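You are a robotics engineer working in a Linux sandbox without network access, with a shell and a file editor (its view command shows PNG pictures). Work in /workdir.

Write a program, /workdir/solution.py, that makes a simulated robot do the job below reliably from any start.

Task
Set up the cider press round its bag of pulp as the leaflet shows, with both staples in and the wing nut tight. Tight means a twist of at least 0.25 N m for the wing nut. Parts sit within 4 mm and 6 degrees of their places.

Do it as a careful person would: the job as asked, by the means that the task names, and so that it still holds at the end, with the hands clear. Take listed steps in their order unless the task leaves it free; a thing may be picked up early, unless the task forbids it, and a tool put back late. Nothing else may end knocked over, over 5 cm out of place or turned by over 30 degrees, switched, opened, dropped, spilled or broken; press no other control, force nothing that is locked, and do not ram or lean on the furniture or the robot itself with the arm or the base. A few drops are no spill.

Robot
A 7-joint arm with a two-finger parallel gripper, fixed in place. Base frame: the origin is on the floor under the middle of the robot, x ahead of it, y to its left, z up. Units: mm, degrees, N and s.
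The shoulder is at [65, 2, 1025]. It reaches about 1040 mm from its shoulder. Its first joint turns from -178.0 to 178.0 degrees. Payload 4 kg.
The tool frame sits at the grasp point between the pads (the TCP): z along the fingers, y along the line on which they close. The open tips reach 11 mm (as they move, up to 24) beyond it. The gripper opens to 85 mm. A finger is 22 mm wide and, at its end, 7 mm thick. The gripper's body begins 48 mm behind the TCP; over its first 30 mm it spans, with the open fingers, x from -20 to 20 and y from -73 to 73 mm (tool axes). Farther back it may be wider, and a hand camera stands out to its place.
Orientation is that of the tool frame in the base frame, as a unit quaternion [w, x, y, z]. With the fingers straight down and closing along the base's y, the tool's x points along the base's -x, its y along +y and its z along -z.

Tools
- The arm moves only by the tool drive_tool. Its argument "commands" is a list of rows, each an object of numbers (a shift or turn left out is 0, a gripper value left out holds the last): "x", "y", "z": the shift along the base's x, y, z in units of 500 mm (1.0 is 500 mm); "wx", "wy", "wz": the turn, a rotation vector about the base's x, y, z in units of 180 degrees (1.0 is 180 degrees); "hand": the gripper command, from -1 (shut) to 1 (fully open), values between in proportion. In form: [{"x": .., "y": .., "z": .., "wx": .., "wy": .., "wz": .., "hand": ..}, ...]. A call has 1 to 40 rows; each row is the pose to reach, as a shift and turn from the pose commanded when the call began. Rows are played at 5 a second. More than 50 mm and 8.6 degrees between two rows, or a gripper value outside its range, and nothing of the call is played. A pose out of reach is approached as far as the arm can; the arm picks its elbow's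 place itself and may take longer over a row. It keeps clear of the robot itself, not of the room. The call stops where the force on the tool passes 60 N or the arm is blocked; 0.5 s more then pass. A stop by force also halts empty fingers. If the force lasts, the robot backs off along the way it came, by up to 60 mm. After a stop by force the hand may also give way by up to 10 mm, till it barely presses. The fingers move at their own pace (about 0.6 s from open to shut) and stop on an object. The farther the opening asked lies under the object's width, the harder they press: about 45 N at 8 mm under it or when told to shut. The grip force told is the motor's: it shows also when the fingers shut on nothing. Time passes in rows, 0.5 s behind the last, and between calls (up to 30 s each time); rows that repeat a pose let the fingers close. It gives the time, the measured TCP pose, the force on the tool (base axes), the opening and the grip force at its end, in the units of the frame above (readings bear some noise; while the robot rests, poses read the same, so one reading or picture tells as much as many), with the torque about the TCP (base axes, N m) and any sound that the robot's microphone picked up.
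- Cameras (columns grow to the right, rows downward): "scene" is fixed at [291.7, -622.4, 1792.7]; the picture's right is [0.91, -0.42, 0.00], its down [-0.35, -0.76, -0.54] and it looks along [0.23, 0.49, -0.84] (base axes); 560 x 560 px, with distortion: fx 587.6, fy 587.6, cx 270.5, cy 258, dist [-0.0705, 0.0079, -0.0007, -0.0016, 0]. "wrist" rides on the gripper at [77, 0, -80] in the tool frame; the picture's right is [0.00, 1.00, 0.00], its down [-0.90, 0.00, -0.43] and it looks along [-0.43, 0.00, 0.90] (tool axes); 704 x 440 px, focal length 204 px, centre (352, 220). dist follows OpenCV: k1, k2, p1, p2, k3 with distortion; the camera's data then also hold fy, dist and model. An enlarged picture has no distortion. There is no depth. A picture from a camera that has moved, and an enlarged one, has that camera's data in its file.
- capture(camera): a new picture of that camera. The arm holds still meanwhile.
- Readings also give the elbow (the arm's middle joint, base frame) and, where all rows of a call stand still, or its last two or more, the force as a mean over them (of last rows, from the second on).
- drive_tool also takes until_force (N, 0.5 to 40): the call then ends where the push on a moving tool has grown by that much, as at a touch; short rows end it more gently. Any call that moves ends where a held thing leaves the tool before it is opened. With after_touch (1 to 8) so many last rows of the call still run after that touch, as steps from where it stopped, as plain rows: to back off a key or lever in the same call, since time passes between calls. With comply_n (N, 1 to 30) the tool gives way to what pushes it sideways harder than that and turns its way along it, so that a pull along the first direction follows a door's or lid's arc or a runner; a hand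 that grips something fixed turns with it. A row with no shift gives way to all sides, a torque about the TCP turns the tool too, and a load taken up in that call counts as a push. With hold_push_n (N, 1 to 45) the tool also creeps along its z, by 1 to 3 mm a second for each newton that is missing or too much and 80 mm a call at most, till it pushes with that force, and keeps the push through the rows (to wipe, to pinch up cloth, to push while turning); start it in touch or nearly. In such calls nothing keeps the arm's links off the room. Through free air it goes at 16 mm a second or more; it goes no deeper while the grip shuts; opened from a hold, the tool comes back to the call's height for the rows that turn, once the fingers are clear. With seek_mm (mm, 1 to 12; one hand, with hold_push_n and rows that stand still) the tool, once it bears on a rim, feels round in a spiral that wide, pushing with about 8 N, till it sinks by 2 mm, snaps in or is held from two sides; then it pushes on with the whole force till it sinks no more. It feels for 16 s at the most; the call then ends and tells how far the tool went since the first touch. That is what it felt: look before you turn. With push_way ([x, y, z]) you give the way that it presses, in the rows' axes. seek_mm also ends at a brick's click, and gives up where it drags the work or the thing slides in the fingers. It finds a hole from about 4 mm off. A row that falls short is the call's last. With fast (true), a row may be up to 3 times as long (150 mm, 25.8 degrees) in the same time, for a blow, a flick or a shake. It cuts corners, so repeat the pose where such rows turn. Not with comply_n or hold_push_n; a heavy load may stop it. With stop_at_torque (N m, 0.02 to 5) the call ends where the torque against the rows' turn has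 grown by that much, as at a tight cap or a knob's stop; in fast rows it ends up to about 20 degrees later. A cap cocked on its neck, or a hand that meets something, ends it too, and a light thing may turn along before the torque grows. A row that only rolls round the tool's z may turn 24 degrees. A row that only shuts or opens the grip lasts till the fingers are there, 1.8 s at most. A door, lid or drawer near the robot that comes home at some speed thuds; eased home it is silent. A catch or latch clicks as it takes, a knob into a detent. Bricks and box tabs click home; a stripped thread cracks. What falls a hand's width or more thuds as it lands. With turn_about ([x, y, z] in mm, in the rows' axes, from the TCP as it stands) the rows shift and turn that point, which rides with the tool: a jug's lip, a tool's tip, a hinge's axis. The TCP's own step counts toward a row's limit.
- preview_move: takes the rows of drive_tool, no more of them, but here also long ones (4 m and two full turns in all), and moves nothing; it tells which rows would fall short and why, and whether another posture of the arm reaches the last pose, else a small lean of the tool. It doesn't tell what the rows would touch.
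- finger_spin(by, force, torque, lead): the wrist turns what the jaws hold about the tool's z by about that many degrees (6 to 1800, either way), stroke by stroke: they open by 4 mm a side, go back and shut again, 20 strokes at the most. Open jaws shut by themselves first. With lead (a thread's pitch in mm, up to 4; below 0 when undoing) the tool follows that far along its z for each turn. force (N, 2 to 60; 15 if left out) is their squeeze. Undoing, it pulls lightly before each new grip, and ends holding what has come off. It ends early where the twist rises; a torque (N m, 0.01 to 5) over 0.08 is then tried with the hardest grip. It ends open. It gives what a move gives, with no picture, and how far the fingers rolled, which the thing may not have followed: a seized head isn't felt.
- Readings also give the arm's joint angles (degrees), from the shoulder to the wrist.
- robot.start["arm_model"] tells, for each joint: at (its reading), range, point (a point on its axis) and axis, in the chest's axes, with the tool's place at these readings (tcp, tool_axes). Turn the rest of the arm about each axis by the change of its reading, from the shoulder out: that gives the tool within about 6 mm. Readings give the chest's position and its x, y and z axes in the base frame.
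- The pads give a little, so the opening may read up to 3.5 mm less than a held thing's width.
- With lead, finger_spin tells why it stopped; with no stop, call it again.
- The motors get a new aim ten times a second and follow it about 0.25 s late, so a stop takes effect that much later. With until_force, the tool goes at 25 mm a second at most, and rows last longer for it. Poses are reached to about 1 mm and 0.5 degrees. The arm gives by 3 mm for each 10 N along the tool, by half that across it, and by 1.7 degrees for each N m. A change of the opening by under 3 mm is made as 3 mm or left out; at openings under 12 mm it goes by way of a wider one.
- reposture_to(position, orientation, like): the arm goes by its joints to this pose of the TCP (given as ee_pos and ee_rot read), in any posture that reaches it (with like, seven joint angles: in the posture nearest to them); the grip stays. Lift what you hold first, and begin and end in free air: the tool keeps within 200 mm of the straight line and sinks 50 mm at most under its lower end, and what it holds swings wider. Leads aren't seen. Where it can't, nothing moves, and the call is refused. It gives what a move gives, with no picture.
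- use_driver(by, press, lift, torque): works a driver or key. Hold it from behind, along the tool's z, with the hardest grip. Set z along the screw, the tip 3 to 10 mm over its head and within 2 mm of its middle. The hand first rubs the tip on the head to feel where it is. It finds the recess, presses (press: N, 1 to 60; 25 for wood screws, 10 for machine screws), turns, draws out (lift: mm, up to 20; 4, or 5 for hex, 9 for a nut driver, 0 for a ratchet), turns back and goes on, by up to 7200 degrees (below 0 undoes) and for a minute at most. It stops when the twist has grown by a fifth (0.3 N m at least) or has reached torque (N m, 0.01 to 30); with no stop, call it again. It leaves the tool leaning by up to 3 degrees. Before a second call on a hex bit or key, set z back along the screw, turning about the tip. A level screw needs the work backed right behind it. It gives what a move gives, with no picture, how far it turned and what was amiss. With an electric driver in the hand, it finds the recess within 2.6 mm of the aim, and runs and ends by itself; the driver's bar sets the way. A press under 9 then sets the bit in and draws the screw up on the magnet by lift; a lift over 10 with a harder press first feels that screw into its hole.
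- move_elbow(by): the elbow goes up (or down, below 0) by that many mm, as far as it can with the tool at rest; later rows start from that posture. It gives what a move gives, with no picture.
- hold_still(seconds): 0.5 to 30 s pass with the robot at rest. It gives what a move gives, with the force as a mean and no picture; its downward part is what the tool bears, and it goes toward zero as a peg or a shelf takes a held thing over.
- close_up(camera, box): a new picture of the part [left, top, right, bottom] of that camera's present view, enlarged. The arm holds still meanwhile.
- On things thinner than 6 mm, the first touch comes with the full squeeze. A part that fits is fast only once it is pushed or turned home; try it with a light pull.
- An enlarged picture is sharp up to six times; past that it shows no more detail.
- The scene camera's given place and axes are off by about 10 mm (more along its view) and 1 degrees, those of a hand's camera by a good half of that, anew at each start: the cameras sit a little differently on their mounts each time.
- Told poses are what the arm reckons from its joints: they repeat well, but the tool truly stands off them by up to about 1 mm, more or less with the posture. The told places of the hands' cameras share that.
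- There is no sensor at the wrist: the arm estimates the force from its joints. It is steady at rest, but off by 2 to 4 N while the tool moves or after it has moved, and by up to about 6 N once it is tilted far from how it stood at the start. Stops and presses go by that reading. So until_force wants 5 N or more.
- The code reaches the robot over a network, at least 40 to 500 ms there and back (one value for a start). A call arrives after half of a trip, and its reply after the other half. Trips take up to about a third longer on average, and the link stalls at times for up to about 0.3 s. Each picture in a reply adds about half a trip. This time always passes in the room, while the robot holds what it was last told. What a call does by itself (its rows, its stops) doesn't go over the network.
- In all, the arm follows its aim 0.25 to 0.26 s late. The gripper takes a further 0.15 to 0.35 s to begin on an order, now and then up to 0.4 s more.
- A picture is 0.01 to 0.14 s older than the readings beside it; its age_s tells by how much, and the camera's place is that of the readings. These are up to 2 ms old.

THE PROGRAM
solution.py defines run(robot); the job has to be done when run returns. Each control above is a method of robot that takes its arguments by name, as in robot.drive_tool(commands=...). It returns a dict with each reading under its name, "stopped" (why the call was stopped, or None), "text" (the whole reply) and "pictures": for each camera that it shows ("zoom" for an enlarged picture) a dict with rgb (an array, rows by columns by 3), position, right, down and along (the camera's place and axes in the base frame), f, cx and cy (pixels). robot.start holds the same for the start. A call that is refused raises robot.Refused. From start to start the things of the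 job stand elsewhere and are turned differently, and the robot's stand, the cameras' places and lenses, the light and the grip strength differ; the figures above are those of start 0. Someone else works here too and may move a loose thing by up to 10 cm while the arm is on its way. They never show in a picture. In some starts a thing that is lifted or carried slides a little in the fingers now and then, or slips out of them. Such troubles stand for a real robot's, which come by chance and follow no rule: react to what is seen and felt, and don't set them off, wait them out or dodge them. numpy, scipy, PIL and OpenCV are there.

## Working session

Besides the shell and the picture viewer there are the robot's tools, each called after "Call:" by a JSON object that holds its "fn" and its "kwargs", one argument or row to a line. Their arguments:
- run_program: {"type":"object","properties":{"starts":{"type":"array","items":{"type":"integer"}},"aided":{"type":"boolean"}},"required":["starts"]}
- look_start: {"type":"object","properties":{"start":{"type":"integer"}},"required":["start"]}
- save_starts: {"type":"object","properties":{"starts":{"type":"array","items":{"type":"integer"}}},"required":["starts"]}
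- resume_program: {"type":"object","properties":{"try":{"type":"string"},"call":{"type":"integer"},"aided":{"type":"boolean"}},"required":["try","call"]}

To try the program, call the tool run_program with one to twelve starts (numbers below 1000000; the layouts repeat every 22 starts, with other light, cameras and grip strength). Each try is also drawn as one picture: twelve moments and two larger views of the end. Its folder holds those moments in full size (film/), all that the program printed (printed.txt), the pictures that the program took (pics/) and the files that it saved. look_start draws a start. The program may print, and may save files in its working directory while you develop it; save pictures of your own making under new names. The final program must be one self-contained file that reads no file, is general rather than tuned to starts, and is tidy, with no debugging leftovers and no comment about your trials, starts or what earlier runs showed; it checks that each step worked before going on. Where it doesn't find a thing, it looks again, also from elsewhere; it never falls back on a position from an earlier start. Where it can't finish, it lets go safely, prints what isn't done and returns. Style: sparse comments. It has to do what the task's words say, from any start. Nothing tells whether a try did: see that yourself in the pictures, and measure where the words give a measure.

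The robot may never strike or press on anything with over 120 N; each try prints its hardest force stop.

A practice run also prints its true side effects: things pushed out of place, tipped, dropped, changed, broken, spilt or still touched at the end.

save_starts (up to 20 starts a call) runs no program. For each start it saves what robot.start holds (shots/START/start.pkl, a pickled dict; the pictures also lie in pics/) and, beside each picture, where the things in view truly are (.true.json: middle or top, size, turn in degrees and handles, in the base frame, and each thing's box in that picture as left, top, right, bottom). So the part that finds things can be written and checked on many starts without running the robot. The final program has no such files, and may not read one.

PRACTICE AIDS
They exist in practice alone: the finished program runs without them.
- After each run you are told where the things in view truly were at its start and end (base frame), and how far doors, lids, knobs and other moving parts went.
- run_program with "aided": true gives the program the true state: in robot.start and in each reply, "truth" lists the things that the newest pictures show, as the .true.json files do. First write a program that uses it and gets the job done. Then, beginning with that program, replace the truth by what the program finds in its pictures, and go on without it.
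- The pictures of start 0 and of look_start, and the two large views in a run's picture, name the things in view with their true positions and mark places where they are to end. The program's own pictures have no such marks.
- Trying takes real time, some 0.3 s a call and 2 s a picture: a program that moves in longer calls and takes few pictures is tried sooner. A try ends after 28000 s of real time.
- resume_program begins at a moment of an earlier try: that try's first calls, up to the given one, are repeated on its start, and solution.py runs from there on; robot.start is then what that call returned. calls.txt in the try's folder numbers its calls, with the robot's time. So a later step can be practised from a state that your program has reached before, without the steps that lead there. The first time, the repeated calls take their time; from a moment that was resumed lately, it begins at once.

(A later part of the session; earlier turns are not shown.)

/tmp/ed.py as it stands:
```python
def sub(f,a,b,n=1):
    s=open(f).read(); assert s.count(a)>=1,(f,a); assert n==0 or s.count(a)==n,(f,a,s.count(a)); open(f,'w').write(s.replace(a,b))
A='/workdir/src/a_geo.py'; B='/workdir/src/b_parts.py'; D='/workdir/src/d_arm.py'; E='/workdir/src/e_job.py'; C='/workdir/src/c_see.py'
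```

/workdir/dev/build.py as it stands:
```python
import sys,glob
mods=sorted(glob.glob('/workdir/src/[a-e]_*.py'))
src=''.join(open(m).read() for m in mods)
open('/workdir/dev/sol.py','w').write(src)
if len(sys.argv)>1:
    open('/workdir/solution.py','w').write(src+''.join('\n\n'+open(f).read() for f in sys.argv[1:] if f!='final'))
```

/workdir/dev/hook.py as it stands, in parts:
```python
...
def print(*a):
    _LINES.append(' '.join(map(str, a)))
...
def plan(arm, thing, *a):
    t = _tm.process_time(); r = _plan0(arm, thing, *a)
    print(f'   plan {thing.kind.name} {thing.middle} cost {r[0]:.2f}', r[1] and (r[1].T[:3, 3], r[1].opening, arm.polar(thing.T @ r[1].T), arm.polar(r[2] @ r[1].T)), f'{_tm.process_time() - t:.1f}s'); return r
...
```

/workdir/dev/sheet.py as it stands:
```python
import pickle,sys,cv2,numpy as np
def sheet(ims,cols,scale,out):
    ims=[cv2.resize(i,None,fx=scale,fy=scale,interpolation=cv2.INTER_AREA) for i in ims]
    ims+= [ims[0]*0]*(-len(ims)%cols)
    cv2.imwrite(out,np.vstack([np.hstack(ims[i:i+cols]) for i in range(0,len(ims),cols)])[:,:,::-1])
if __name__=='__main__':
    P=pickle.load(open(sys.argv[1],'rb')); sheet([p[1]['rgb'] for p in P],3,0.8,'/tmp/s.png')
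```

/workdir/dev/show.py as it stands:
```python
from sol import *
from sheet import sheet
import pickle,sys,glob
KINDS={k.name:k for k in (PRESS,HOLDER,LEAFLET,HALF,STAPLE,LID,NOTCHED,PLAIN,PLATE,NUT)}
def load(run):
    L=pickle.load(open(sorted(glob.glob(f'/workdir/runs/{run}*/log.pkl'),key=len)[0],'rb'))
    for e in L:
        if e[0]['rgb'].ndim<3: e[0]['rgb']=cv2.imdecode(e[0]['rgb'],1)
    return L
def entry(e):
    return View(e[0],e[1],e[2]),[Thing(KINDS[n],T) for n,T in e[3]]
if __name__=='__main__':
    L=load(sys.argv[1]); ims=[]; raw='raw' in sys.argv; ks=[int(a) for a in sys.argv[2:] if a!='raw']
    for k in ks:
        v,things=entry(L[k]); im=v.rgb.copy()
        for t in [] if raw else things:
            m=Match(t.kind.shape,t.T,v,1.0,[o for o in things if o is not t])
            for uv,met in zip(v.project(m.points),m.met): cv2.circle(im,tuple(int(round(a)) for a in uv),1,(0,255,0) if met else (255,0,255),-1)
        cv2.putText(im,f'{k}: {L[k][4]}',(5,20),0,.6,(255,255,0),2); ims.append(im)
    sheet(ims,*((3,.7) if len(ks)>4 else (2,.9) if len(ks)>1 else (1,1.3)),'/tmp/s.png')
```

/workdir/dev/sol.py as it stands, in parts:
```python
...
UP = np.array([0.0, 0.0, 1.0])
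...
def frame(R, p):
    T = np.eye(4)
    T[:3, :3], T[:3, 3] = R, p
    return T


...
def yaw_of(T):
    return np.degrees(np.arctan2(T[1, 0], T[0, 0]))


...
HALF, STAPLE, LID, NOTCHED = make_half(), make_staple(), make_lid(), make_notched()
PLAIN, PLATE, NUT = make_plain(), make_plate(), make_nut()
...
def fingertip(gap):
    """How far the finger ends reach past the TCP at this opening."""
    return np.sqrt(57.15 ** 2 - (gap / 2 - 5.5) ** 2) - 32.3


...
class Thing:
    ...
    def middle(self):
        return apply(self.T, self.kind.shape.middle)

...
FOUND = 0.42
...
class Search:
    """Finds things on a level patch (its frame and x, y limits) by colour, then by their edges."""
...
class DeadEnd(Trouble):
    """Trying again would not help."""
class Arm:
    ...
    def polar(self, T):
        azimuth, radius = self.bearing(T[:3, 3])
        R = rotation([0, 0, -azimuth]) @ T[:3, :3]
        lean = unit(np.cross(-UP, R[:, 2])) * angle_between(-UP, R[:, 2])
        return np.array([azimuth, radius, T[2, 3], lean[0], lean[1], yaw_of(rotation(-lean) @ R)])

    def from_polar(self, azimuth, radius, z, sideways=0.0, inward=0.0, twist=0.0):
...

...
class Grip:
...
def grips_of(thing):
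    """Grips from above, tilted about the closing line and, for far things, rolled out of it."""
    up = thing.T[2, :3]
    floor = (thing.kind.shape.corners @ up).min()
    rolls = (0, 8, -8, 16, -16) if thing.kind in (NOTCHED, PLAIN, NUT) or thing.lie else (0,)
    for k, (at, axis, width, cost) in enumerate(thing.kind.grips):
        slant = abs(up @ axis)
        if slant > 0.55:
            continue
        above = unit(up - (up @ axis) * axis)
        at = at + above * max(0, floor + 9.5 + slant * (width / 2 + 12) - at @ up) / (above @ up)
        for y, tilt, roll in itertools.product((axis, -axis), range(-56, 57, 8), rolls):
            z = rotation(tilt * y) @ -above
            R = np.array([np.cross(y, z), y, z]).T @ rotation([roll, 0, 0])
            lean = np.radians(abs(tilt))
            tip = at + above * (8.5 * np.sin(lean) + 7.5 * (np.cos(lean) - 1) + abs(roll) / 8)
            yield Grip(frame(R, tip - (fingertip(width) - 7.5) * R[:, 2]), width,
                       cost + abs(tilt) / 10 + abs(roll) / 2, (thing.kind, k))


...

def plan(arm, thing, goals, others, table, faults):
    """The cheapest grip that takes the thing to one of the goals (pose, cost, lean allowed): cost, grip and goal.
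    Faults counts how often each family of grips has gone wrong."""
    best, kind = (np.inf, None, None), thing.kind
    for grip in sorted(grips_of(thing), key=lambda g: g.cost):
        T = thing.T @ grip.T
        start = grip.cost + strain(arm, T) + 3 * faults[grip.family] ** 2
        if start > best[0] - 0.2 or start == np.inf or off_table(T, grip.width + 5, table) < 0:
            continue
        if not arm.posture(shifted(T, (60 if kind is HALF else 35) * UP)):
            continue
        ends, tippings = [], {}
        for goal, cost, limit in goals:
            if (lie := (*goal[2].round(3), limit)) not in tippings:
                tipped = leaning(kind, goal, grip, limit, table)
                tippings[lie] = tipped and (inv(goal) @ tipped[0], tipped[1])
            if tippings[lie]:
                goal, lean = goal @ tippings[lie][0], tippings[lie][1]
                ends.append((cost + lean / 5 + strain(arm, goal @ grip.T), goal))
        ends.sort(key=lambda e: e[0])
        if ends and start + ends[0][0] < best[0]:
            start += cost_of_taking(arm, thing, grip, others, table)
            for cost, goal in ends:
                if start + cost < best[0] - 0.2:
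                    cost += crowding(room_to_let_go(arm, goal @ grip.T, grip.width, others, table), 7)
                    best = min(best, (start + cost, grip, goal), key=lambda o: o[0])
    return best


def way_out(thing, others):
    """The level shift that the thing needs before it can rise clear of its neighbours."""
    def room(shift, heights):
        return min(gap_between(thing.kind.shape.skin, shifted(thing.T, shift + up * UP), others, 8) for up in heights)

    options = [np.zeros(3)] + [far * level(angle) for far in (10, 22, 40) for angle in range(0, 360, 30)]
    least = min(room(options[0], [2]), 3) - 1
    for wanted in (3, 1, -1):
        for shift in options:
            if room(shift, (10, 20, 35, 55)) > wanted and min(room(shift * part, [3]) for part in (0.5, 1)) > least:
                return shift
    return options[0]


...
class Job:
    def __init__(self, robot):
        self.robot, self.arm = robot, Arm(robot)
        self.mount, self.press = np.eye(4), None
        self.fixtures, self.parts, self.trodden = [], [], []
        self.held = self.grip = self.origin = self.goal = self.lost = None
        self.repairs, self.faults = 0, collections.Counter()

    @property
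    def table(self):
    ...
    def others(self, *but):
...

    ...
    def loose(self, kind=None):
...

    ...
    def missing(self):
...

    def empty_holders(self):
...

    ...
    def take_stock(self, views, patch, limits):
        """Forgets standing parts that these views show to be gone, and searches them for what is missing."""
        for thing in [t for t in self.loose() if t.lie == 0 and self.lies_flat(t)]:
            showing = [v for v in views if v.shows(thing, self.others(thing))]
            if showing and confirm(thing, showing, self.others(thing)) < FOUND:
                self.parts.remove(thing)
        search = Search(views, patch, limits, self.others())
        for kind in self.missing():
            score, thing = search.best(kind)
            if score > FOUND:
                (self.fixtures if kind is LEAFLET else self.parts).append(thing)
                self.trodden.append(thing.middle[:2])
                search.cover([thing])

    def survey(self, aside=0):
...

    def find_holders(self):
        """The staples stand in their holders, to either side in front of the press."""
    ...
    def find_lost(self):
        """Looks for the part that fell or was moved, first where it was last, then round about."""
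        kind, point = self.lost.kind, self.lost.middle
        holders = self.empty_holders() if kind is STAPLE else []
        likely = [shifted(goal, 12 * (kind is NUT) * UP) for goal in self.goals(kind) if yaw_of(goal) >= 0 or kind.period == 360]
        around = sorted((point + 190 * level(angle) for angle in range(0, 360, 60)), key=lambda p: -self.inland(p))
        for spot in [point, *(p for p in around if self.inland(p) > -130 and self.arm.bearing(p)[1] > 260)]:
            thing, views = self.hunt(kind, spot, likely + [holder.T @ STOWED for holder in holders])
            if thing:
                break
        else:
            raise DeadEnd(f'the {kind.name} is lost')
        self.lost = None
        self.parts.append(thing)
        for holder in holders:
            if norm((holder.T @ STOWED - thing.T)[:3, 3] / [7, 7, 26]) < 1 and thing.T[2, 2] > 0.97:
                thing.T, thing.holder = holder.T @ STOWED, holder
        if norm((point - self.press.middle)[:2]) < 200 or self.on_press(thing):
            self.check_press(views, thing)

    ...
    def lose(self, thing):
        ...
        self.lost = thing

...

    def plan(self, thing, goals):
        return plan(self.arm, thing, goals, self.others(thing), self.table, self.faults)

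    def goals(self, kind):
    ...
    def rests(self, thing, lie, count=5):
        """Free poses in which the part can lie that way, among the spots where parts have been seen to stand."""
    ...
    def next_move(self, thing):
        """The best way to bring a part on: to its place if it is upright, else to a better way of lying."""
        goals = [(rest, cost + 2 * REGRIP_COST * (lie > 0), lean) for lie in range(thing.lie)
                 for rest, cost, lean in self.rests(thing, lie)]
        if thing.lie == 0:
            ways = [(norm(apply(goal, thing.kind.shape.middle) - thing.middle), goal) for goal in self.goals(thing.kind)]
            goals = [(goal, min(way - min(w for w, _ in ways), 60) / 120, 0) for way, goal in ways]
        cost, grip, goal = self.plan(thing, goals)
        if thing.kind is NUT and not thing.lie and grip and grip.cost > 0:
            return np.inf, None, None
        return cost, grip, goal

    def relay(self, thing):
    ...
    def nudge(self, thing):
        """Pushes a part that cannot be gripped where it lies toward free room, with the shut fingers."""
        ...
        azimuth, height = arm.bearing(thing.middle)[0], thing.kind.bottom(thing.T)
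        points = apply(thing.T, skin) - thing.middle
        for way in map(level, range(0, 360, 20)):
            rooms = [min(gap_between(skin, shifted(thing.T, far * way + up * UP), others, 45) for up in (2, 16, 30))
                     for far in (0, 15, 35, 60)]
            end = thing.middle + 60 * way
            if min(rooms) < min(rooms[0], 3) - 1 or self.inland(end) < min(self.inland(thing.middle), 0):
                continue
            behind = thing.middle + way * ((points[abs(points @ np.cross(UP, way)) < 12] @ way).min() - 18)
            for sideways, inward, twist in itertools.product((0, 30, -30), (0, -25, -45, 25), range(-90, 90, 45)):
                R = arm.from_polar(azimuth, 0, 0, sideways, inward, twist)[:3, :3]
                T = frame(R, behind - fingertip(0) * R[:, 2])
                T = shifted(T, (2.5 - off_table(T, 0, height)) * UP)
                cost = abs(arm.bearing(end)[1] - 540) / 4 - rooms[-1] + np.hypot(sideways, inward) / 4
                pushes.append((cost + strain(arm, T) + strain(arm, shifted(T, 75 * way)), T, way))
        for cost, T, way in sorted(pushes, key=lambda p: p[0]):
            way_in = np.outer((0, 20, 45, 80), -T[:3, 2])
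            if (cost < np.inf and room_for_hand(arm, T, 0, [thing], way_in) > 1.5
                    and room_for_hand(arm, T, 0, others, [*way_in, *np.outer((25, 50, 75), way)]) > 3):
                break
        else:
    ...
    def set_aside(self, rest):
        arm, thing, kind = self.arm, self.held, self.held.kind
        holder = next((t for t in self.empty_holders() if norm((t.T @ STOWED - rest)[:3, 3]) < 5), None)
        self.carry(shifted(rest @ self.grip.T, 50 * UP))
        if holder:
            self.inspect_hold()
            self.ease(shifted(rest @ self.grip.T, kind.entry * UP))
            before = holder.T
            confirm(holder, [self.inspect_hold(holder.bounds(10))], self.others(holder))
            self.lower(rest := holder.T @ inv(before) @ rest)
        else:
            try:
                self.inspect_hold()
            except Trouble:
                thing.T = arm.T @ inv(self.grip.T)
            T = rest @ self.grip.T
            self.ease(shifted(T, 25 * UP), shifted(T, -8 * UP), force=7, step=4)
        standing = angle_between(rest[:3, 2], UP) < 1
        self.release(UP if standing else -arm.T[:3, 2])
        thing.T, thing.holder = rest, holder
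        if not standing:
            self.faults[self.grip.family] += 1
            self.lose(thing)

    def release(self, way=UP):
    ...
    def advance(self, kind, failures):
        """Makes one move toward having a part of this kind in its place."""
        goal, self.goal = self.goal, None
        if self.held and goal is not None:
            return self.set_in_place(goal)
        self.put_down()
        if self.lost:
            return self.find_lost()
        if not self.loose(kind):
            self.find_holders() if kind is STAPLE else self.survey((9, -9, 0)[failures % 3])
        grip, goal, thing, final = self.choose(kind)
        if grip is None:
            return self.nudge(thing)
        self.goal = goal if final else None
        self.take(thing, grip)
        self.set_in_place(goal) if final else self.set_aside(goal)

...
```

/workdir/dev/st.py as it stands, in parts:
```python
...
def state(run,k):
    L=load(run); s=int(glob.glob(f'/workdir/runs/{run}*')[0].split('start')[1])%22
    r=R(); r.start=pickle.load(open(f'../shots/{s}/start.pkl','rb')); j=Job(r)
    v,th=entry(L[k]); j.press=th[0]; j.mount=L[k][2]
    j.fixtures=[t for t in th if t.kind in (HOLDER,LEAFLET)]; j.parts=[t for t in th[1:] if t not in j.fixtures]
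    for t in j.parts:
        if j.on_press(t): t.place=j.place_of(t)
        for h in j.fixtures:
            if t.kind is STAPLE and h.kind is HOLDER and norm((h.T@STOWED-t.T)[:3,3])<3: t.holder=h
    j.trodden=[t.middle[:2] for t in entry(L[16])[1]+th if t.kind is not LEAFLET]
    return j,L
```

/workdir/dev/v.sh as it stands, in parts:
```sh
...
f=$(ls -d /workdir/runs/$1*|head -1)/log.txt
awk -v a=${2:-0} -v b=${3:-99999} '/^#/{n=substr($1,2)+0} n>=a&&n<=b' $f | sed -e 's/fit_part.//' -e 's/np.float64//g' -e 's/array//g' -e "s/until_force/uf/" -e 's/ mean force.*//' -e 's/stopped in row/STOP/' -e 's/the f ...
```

```bash
cd /workdir/dev; sed -i "s#s=int(glob.glob(f'/workdir/runs/{run}\*')\[0\]#s=int(sorted(glob.glob(f'/workdir/runs/{run}*'),key=len)[0]#" st.py; awk '/^#/{n=substr($1,2)+0} n>=905&&n<=975' ../runs/024_start9/log.txt | grep -v "cost inf\|look_down/\|fit [bhnpw]\|search" | sed -e 's/  */ /g; s/np.float64//g; s/array//g' | awk '/^ plan/{l=$0;c++;next} {if(l){print c,l;l="";c=0};print}' | cut -c1-200 | head -48
```

```text
#906 pic335 ance/find_lost/hunt/look_round/look_down
#908 pic336 ance/find_lost/hunt/look_round/look_down
 fit staple 0.25 moved [-0.8 3.1 0.7] [ 0.7 -2. -0.5] at [496.5 184.2 771.6] yaw 89.5 tilt 2.1
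 hunt staple 0.65 [643. 278. 745.] lie 1; 0.54 [641. 279. 742.] lie 1; 0.47 [621. 283. 761.] lie 0 2s TRUE []
#911 pic337 ance/find_lost/hunt/look_round/look_down
#913 pic338 ance/find_lost/hunt/look_round/look_down
#915 pic339 ance/find_lost/hunt/look_round/look_down
 fit staple 0.65 moved [-1. 0.1 0. ] [-0. 0. -2.7] at [641.6 278.4 742.8] yaw -46.9 tilt 90.0
 fit staple 0.69 moved [-0.4 -0.1 0.1] [ 1.9 1.1 -0.4] at [642.2 278.3 744.7] yaw -44.7 tilt 94.2
#916 t3565 work/advance/nudge/travel/go/go n25 p[666.1 256.5 848.5] F[-1.6 -0.1 3. ] M[0.08, -0.15, 0.08] gap 0.0 gf 23.9 q[20 58 -7 48 6 73 45] 
#917 t3569 work/advance/nudge/ease n17 {'until_force': 8} p[666.2 256.6 768.6] F[0. 0.1 2.4] M[0.01, 0.15, 0.08] gap 0.0 gf 24.2 q[20 63 -7 53 7 64 44] 
#918 t3573 work/advance/nudge/ease n16 {'until_force': 12} p[609.2 305.1 768.9] F[-1.4 0.3 1.4] M[0.0, -0.08, 0.08] gap 0.0 gf 24.1 q[27 59 -5 63 5 58 38] 
#919 t3576 work/advance/nudge/go/go n11 p[608.8 304.5 849.2] F[-1.4 -0.9 -0.6] M[0.27, -0.08, -0.02] gap 0.0 gf 24.3 q[27 53 -6 59 5 68 39] 
#921 pic340 ance/find_lost/hunt/look_round/look_down
#923 pic341 ance/find_lost/hunt/look_round/look_down
#925 pic342 ance/find_lost/hunt/look_round/look_down
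 fit staple 0.31 moved [0.4 0.6 2. ] [ 1.6 0.9 -2. ] at [497.7 181.6 772.9] yaw 88.0 tilt 1.8
 hunt staple 0.51 [591. 295. 742.] lie 1; 0.49 [589. 300. 746.] lie 1; 0.38 [588. 266. 748.] lie 1 2s TRUE []
 hunt staple 0.67 [591. 295. 743.] lie 1; 0.55 [591. 294. 744.] lie 1; 0.54 [590. 299. 746.] lie 1 9s TRUE []
#927 pic343 ance/find_lost/hunt/look_round/look_down
#929 pic344 ance/find_lost/hunt/look_round/look_down
#931 pic345 ance/find_lost/hunt/look_round/look_down
 fit staple 0.69 moved [-1.3 0.4 0. ] [-0. -0. 1.9] at [589.8 295.5 742.8] yaw -5.3 tilt 90.0
 fit staple 0.65 moved [-1.1 3.8 1.7] [ 1. -1.2 0.6] at [590. 298.9 744.2] yaw -6.8 tilt 86.0
#932 t3640 work/advance/nudge/travel/go/go n19 p[623.6 308.1 848.1] F[-0.6 0.2 1.7] M[-0.01, -0.07, 0.01] gap 0.0 gf 23.9 q[30 56 4 54 -3 71 2] 
#933 t3644 work/advance/nudge/ease n17 {'until_force': 8} p[624.5 307.8 769.2] F[-1.2 0.2 3.6] M[0.02, -0.11, 0.19] gap 0.0 gf 23.4 q[30 61 3 58 -3 61 2] 
#934 t3648 work/advance/nudge/ease n16 {'until_force': 12} p[554. 282.1 769.1] F[-0.7 -0.9 0.2] M[0.22, -0.08, 0.0] gap 0.0 gf 23.8 q[31 52 2 79 -3 49 2] 
#935 t3651 work/advance/nudge/go/go n11 p[554.5 282.1 849.7] F[-1. 0.3 -0.3] M[0.13, -0.1, 0.02] gap 0.0 gf 23.7 q[31 45 2 76 -2 59 1] 
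#937 pic346 ance/find_lost/hunt/look_round/look_down
#939 pic347 ance/find_lost/hunt/look_round/look_down
#941 pic348 ance/find_lost/hunt/look_round/look_down
 fit staple 0.29 moved [-0.2 3.3 1.6] [ 1.1 -1.9 -1. ] at [497.1 184.4 772.5] yaw 89.0 tilt 2.2
 hunt staple 0.46 [534. 267. 745.] lie 1; 0.37 [550. 242. 741.] lie 1; 0.33 [545. 246. 761.] lie 0 2s TRUE []
 hunt staple 0.65 [536. 267. 742.] lie 1; 0.60 [535. 270. 747.] lie 1; 0.42 [536. 267. 744.] lie 1 8s TRUE []
#943 pic349 ance/find_lost/hunt/look_round/look_down
#945 pic350 ance/find_lost/hunt/look_round/look_down
#947 pic351 ance/find_lost/hunt/look_round/look_down
 fit staple 0.77 moved [-2.8 1.5 0. ] [-0. -0. 1.2] at [532.9 268.9 742.8] yaw 28.4 tilt 90.0
 fit staple 0.75 moved [-2.8 1. 3.3] [ 0.6 -3.3 0.8] at [532.8 268.4 745.5] yaw 27.9 tilt 89.8
#948 t3714 work/advance/nudge/travel/go/go n19 p[492.1 268.4 848.6] F[-1.4 0. 1.5] M[0.03, -0.12, 0.06] gap 0.0 gf 24.3 q[37 39 9 90 -7 52 4] 
#949 t3719 work/advance/nudge/ease n17 {'until_force': 8} p[492.1 268.7 768. ] F[-1.8 -0.1 3. ] M[0.04, -0.12, 0.05] gap 0.0 gf 23.6 q[36 46 8 93 -8 41 5] 
#950 t3723 work/advance/nudge/ease n16 {'until_force': 12} p[567.2 268. 768.5] F[-2.7 0.9 1. ] M[-0.02, -0.33, 0.04] gap 0.0 gf 24.0 q[32 52 7 78 -8 50 7] 
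#951 t3726 work/advance/nudge/go/go n11 p[567.4 268.3 848.8] F[-0.7 0.4 -0.8] M[-0.02, -0.06, -0.01] gap 0.0 gf 23.8 q[32 46 8 75 -6 60 6] 
#953 pic352 ance/find_lost/hunt/look_round/look_down
#955 pic353 ance/find_lost/hunt/look_round/look_down
#957 pic354 ance/find_lost/hunt/look_round/look_down
 fit staple 0.20 moved [-2.4 2.1 1.3] [-0.2 -0.8 -3.3] at [494.9 183.2 772.2] yaw 86.8 tilt 0.8
 hunt staple 0.65 [593. 258. 741.] lie 1; 0.48 [591. 257. 742.] lie 1; 0.38 [432. 182. 767.] lie 0 2s TRUE []
```

```bash
cd /workdir/dev; cat > /tmp/d1.py <<'E'
import sys; sys.path.insert(0,'/workdir/dev')
from st import *
j,L=state('024_start9',351)
for t in j.others(): print(t.kind.name,t.middle.round(),round(yaw_of(t.T)),t.lie,t.holder is not None)
t=[t for t in j.loose(STAPLE) if not t.holder][0]
print(len(j.empty_holders()), j.next_move(t)[0], len(j.rests(t,1,25)))
before=t.T; ok=0
for rest,cost,lean in j.rests(t,1,25):
    t.T=rest; ok+=j.next_move(t)[0]<np.inf
print(ok)
E
OMP_NUM_THREADS=1 python3 /tmp/d1.py; python3 show.py 024_start9 346 349
```

```text
press [614.   1. 849.] 0 0 False
leaflet [932. 278. 871.] -4 0 False
staple holder [497. 181. 757.] 90 0 False
staple holder [ 497. -179.  757.] 90 0 False
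basket half [662. 166. 790.] 83 0 False
basket half [ 730. -127.  790.] 57 0 False
plain block [679. 330. 751.] 89 0 False
staple [ 497. -179.  771.] 90 0 True
notched block [565. 366. 752.] 163 0 False
half lid [ 644. -332.  756.] 114 0 False
wing nut [ 521. -319.  757.] 122 0 False
plain block [ 620. -214.  751.] 0 0 False
staple [533. 269. 743.] 28 1 False
1 inf 192
0
```

View /tmp/s.png

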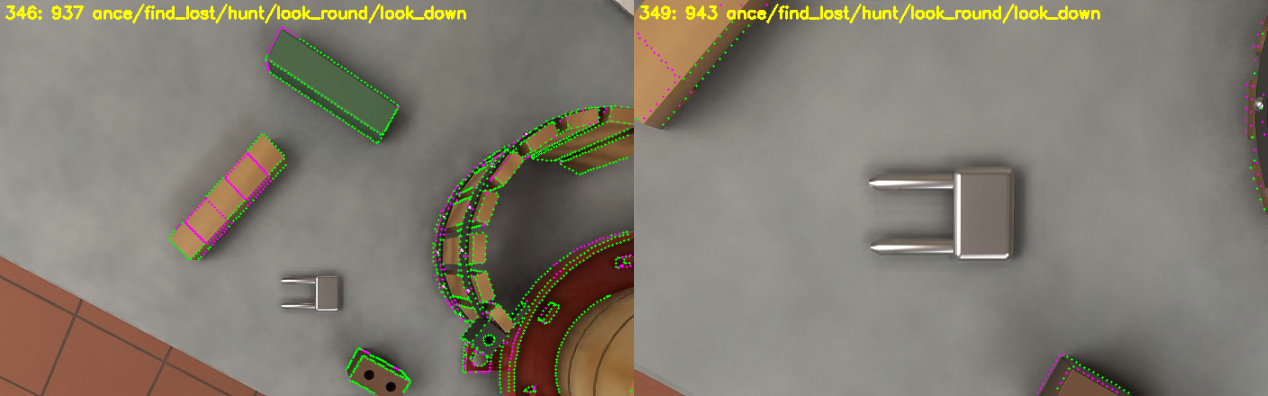

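```bash
cd /workdir/dev; for s in 45 14; do echo == $s; awk '/^=== DRILL/{k=$3" "$4} k~/plate|lid/&&(/set_aside\/ease|^=== /||(/ n4 /&&/place/&&!/release|grasp/)){print}' ../runs/024_start$s/log.txt | sed -e 's/  */ /g' | awk '{ if(/^===/)print; else {s=$0; match(s,/p\[[^]]*\]/); p=substr(s,RSTART,RLENGTH); match(s,/F\[[^]]*\]/); f=substr(s,RSTART,RLENGTH); match(s,/stopped in row [0-9]*/); print $1,substr($3,length($3)-22),$4,p,f,substr(s,RSTART,RLENGTH)}}'; done; grep -i "thud" ../runs/024_start45/log.txt | cut -c1-60 | head -20; cat ../runs/024_start45/printed.txt | head -5 | cut -c1-300
```

```text
== 45
=== DRILL pressure plate
#179 /advance/set_aside/ease n40 p[461.9 352.8 774.1] F[-0.4 -1.6 -1.8] stopped in row 39
#212 put_down/set_aside/ease n38 p[467.2 332.1 771.3] F[ 0.2 0. -1. ] stopped in row 36
=== DRILL half lid
#290 put_down/set_aside/ease n39 p[ 576.2 -331.3 785.6] F[ 0.9 -1.5 0.2] stopped in row 37
=== DRILL pressure plate
#498 /advance/set_aside/ease n38 p[469.8 333.1 770.5] F[ 0.1 -1.7 -3.9] stopped in row 36
#523 /advance/set_aside/ease n38 p[452.6 346.8 775.3] F[-0.1 -1. -1.3] stopped in row 36
#549 put_down/set_aside/ease n38 p[466.2 331.6 771.5] F[-0.5 -1.9 -4.1] stopped in row 37
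=== DRILL half lid
#629 /advance/set_aside/ease n38 p[ 533.2 -335.6 799.3] F[ 1. -3.7 -3.7] stopped in row 37
#654 put_down/set_aside/ease n38 p[ 515.8 -353.1 783.7] F[-1. -2.6 -1. ] stopped in row 37
== 14
=== DRILL pressure plate
#90 put_down/set_aside/ease n38 p[290.5 631.1 774. ] F[ 0.7 1.1 -1.5] stopped in row 36
=== DRILL half lid
#247 /advance/set_aside/ease n38 p[576.5 59.9 801.7] F[2. 0.6 0.6] stopped in row 37
#272 put_down/set_aside/ease n38 p[587.3 92. 784.4] F[0.1 0.5 2. ] stopped in row 36
=== DRILL pressure plate
#407 /advance/set_aside/ease n38 p[290.5 635.4 769. ] F[-0.3 -0.1 -1.9] stopped in row 37
#460 put_down/set_aside/ease n38 p[292.7 635.3 772.6] F[-0.3 -0.3 -2.5] stopped in row 37
=== DRILL half lid
#498 put_down/set_aside/ease n38 p[523.3 257.5 783. ] F[1.1 2.1 1.3] stopped in row 36
#131 t335 work/advance n4  p[ 703.3 -205.3  911.9] F[ 2.7 -0
#225 t586 work/advance n4  p[ 564.3 -234.7  944.7] F[1.3 0. 
#263 t676 work/advance n4  p[ 703.5 -188.4  948.1] F[ 1.7 -1
#356 t917 work/advance n4  p[ 495.5 -297.8  892.9] F[ 2.8 -0
#474 t1236 work/advance n4  p[ 616.5 -146.5  878.5] F[ 2.3 -
#562 t1476 work/advance n4  p[ 498.9 -433.7  939.8] F[ 1.  -
#713 t1881 work/advance n4  p[ 492.1 -140.2  911.9] F[ 0.2 -
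notched[3, 1, 0] pressur[1, 0] notched[0] half li[0] wing nu[0] notched[3, 3, 1, 0] pressur[1, 1, 0] half li[2, 2, 2, 0] plain b[0] staple[1, 1] basket [1, 0]
 [16 troubles]
```

```bash
cd /workdir/dev; python3 - <<'E'
exec(open('/tmp/ed.py').read())
sub(E,"room(shift, (10, 20, 35, 55))","room(shift, (10, 20, 35, 55, 75, 90))")
# square grip for the nut, faults per lie
sub(E,'''def plan(arm, thing, goals, others, table, faults):
    """The cheapest grip that takes the thing to one of the goals (pose, cost, lean allowed): cost, grip and goal.
    Faults counts how often each family of grips has gone wrong."""
    best, kind = (np.inf, None, None), thing.kind
    for grip in sorted(grips_of(thing), key=lambda g: g.cost):
''','''def plan(arm, thing, grips, goals, others, table, faults):
    """The cheapest grip that takes the thing to one of the goals (pose, cost, lean allowed): cost, grip and goal.
    Faults counts how often each family of grips has gone wrong."""
    best, kind = (np.inf, None, None), thing.kind
    for grip in sorted(grips, key=lambda g: g.cost):
''')
sub(E,'''    def plan(self, thing, goals):
        return plan(self.arm, thing, goals, self.others(thing), self.table, self.faults)
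''','''    def plan(self, thing, goals, square=False):
        grips = [grip for grip in grips_of(thing) if not square or grip.cost == 0]
        return plan(self.arm, thing, grips, goals, self.others(thing), self.table, self.faults)
''')
sub(E,'''        cost, grip, goal = self.plan(thing, goals)
        if thing.kind is NUT and not thing.lie and grip and grip.cost > 0:
            return np.inf, None, None
        return cost, grip, goal
''','''        return self.plan(thing, goals, square=thing.kind is NUT and thing.lie == 0)
''')
sub(E,"cost + abs(tilt) / 10 + abs(roll) / 2, (thing.kind, k))","cost + abs(tilt) / 10 + abs(roll) / 2, (thing.kind, lie, k))")
sub(E,"    up = thing.T[2, :3]\n    floor","    up, lie = thing.T[2, :3], thing.lie\n    floor")
sub(E,"(NOTCHED, PLAIN, NUT) or thing.lie else (0,)","(NOTCHED, PLAIN, NUT) or lie else (0,)")
sub(E,'''        if not standing:
            self.faults[self.grip.family] += 1
            self.lose(thing)
''','''        if standing:
            self.faults.clear()
        else:
            self.faults[self.grip.family] += 1
            self.lose(thing)
''')
# parts that were shoved or covered
sub(E,'''                self.parts.remove(thing)
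        search = Search(views, patch, limits, self.others())
        for kind in self.missing():
            score, thing = search.best(kind)
            if score > FOUND:
''','''                self.parts.remove(thing)
                self.vanished[thing.kind] = thing
        search = Search(views, patch, limits, self.others())
        for kind in self.missing():
            score, thing = search.best(kind)
            shoved = thing and kind in self.vanished and norm(thing.middle - self.vanished[kind].middle) < 40
            if score > (0.3 if shoved else FOUND):
                self.vanished.pop(kind, None)
''')
sub(E,"self.fixtures, self.parts, self.trodden = [], [], []","self.fixtures, self.parts, self.trodden, self.vanished = [], [], [], {}")
sub(E,'''        else:
            raise DeadEnd(f'the {kind.name} is lost')
        self.lost = None
''','''        self.lost = None
        if not thing:
            raise (DeadEnd if kind is STAPLE else Trouble)(f'the {kind.name} is lost')
''')
sub(E,'''        if self.lost:
            return self.find_lost()
        if not self.loose(kind):
            self.find_holders() if kind is STAPLE else self.survey((9, -9, 0)[failures % 3])
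''','''        if not self.lost and not self.loose(kind):
            self.lost = self.vanished.pop(kind, None)
        if self.lost:
            return self.find_lost()
        if not self.loose(kind):
            self.find_holders() if kind is STAPLE else self.survey((9, -9, 0)[failures % 3])
''')
# nudge from farther behind where the hand leans over the part
sub(E,'''            behind = thing.middle + way * ((points[abs(points @ np.cross(UP, way)) < 12] @ way).min() - 18)
            for sideways, inward, twist in itertools.product((0, 30, -30), (0, -25, -45, 25), range(-90, 90, 45)):
                R = arm.from_polar(azimuth, 0, 0, sideways, inward, twist)[:3, :3]
                T = frame(R, behind - fingertip(0) * R[:, 2])
''','''            line = points[abs(points @ np.cross(UP, way)) < 12]
            for sideways, inward, twist in itertools.product((0, 30, -30), (0, -25, -35, -45, 25), range(-90, 90, 45)):
                R = arm.from_polar(azimuth, 0, 0, sideways, inward, twist)[:3, :3]
                overhang = max(0, R[:, 2] @ way / R[2, 2]) * (line[:, 2] - line[:, 2].min())
                T = frame(R, thing.middle + way * ((line @ way - overhang).min() - 18) - fingertip(0) * R[:, 2])
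''')
E
grep -n "plan" hook.py | head -3; python3 build.py; cat > /tmp/d2.py <<'E'
import sys; sys.path.insert(0,'/workdir/dev')
from st import *
j,L=state('024_start14',22)
t=min(j.loose(NOTCHED),key=lambda t:t.middle[0]); print(t.middle,yaw_of(t.T),j.next_move(t)[0])
class Done(Exception): pass
def tr(*a,**k):
    f=sys._getframe(1).f_locals; print(f['way'],j.arm.polar(f['T'])); raise Done()
j.travel=tr
try: j.nudge(t)
except Exception as e: print(repr(e))
E
OMP_NUM_THREADS=1 python3 /tmp/d2.py
```

```text
38:_plan0 = plan
39:def plan(arm, thing, *a):
40:    t = _tm.process_time(); r = _plan0(arm, thing, *a)
[206.6 825.7 752.5] -8.892746911772715 inf
[-0.2 -1.   0. ] [ 79.9 872.8 769.7  -0.  -35.   45. ]
Done()
```

```bash
cd /workdir/dev; OMP_NUM_THREADS=1 timeout 500 python3 t_plan.py 0 3 9 13 14 15 | cut -c1-200; python3 build.py hook.py
```

```text
0 press 2.4/24 | wing  1.6/16 RELAY[ 621. -275.] 8
3 half  1.6/16 | press 2.4/24 6
9 plain 8.0/16 RELAY[558. 288.] | wing  5.2/32 RELAY[ 558. -287.] 14
13 wing  4.0/40 RELAY[ 589. -333.] 7
14 baske 4.8/8 | notch 8.8/18 RELAY[119. 673.] 19
15 wing  0.8/8 RELAY[ 546. -257.] 8
```

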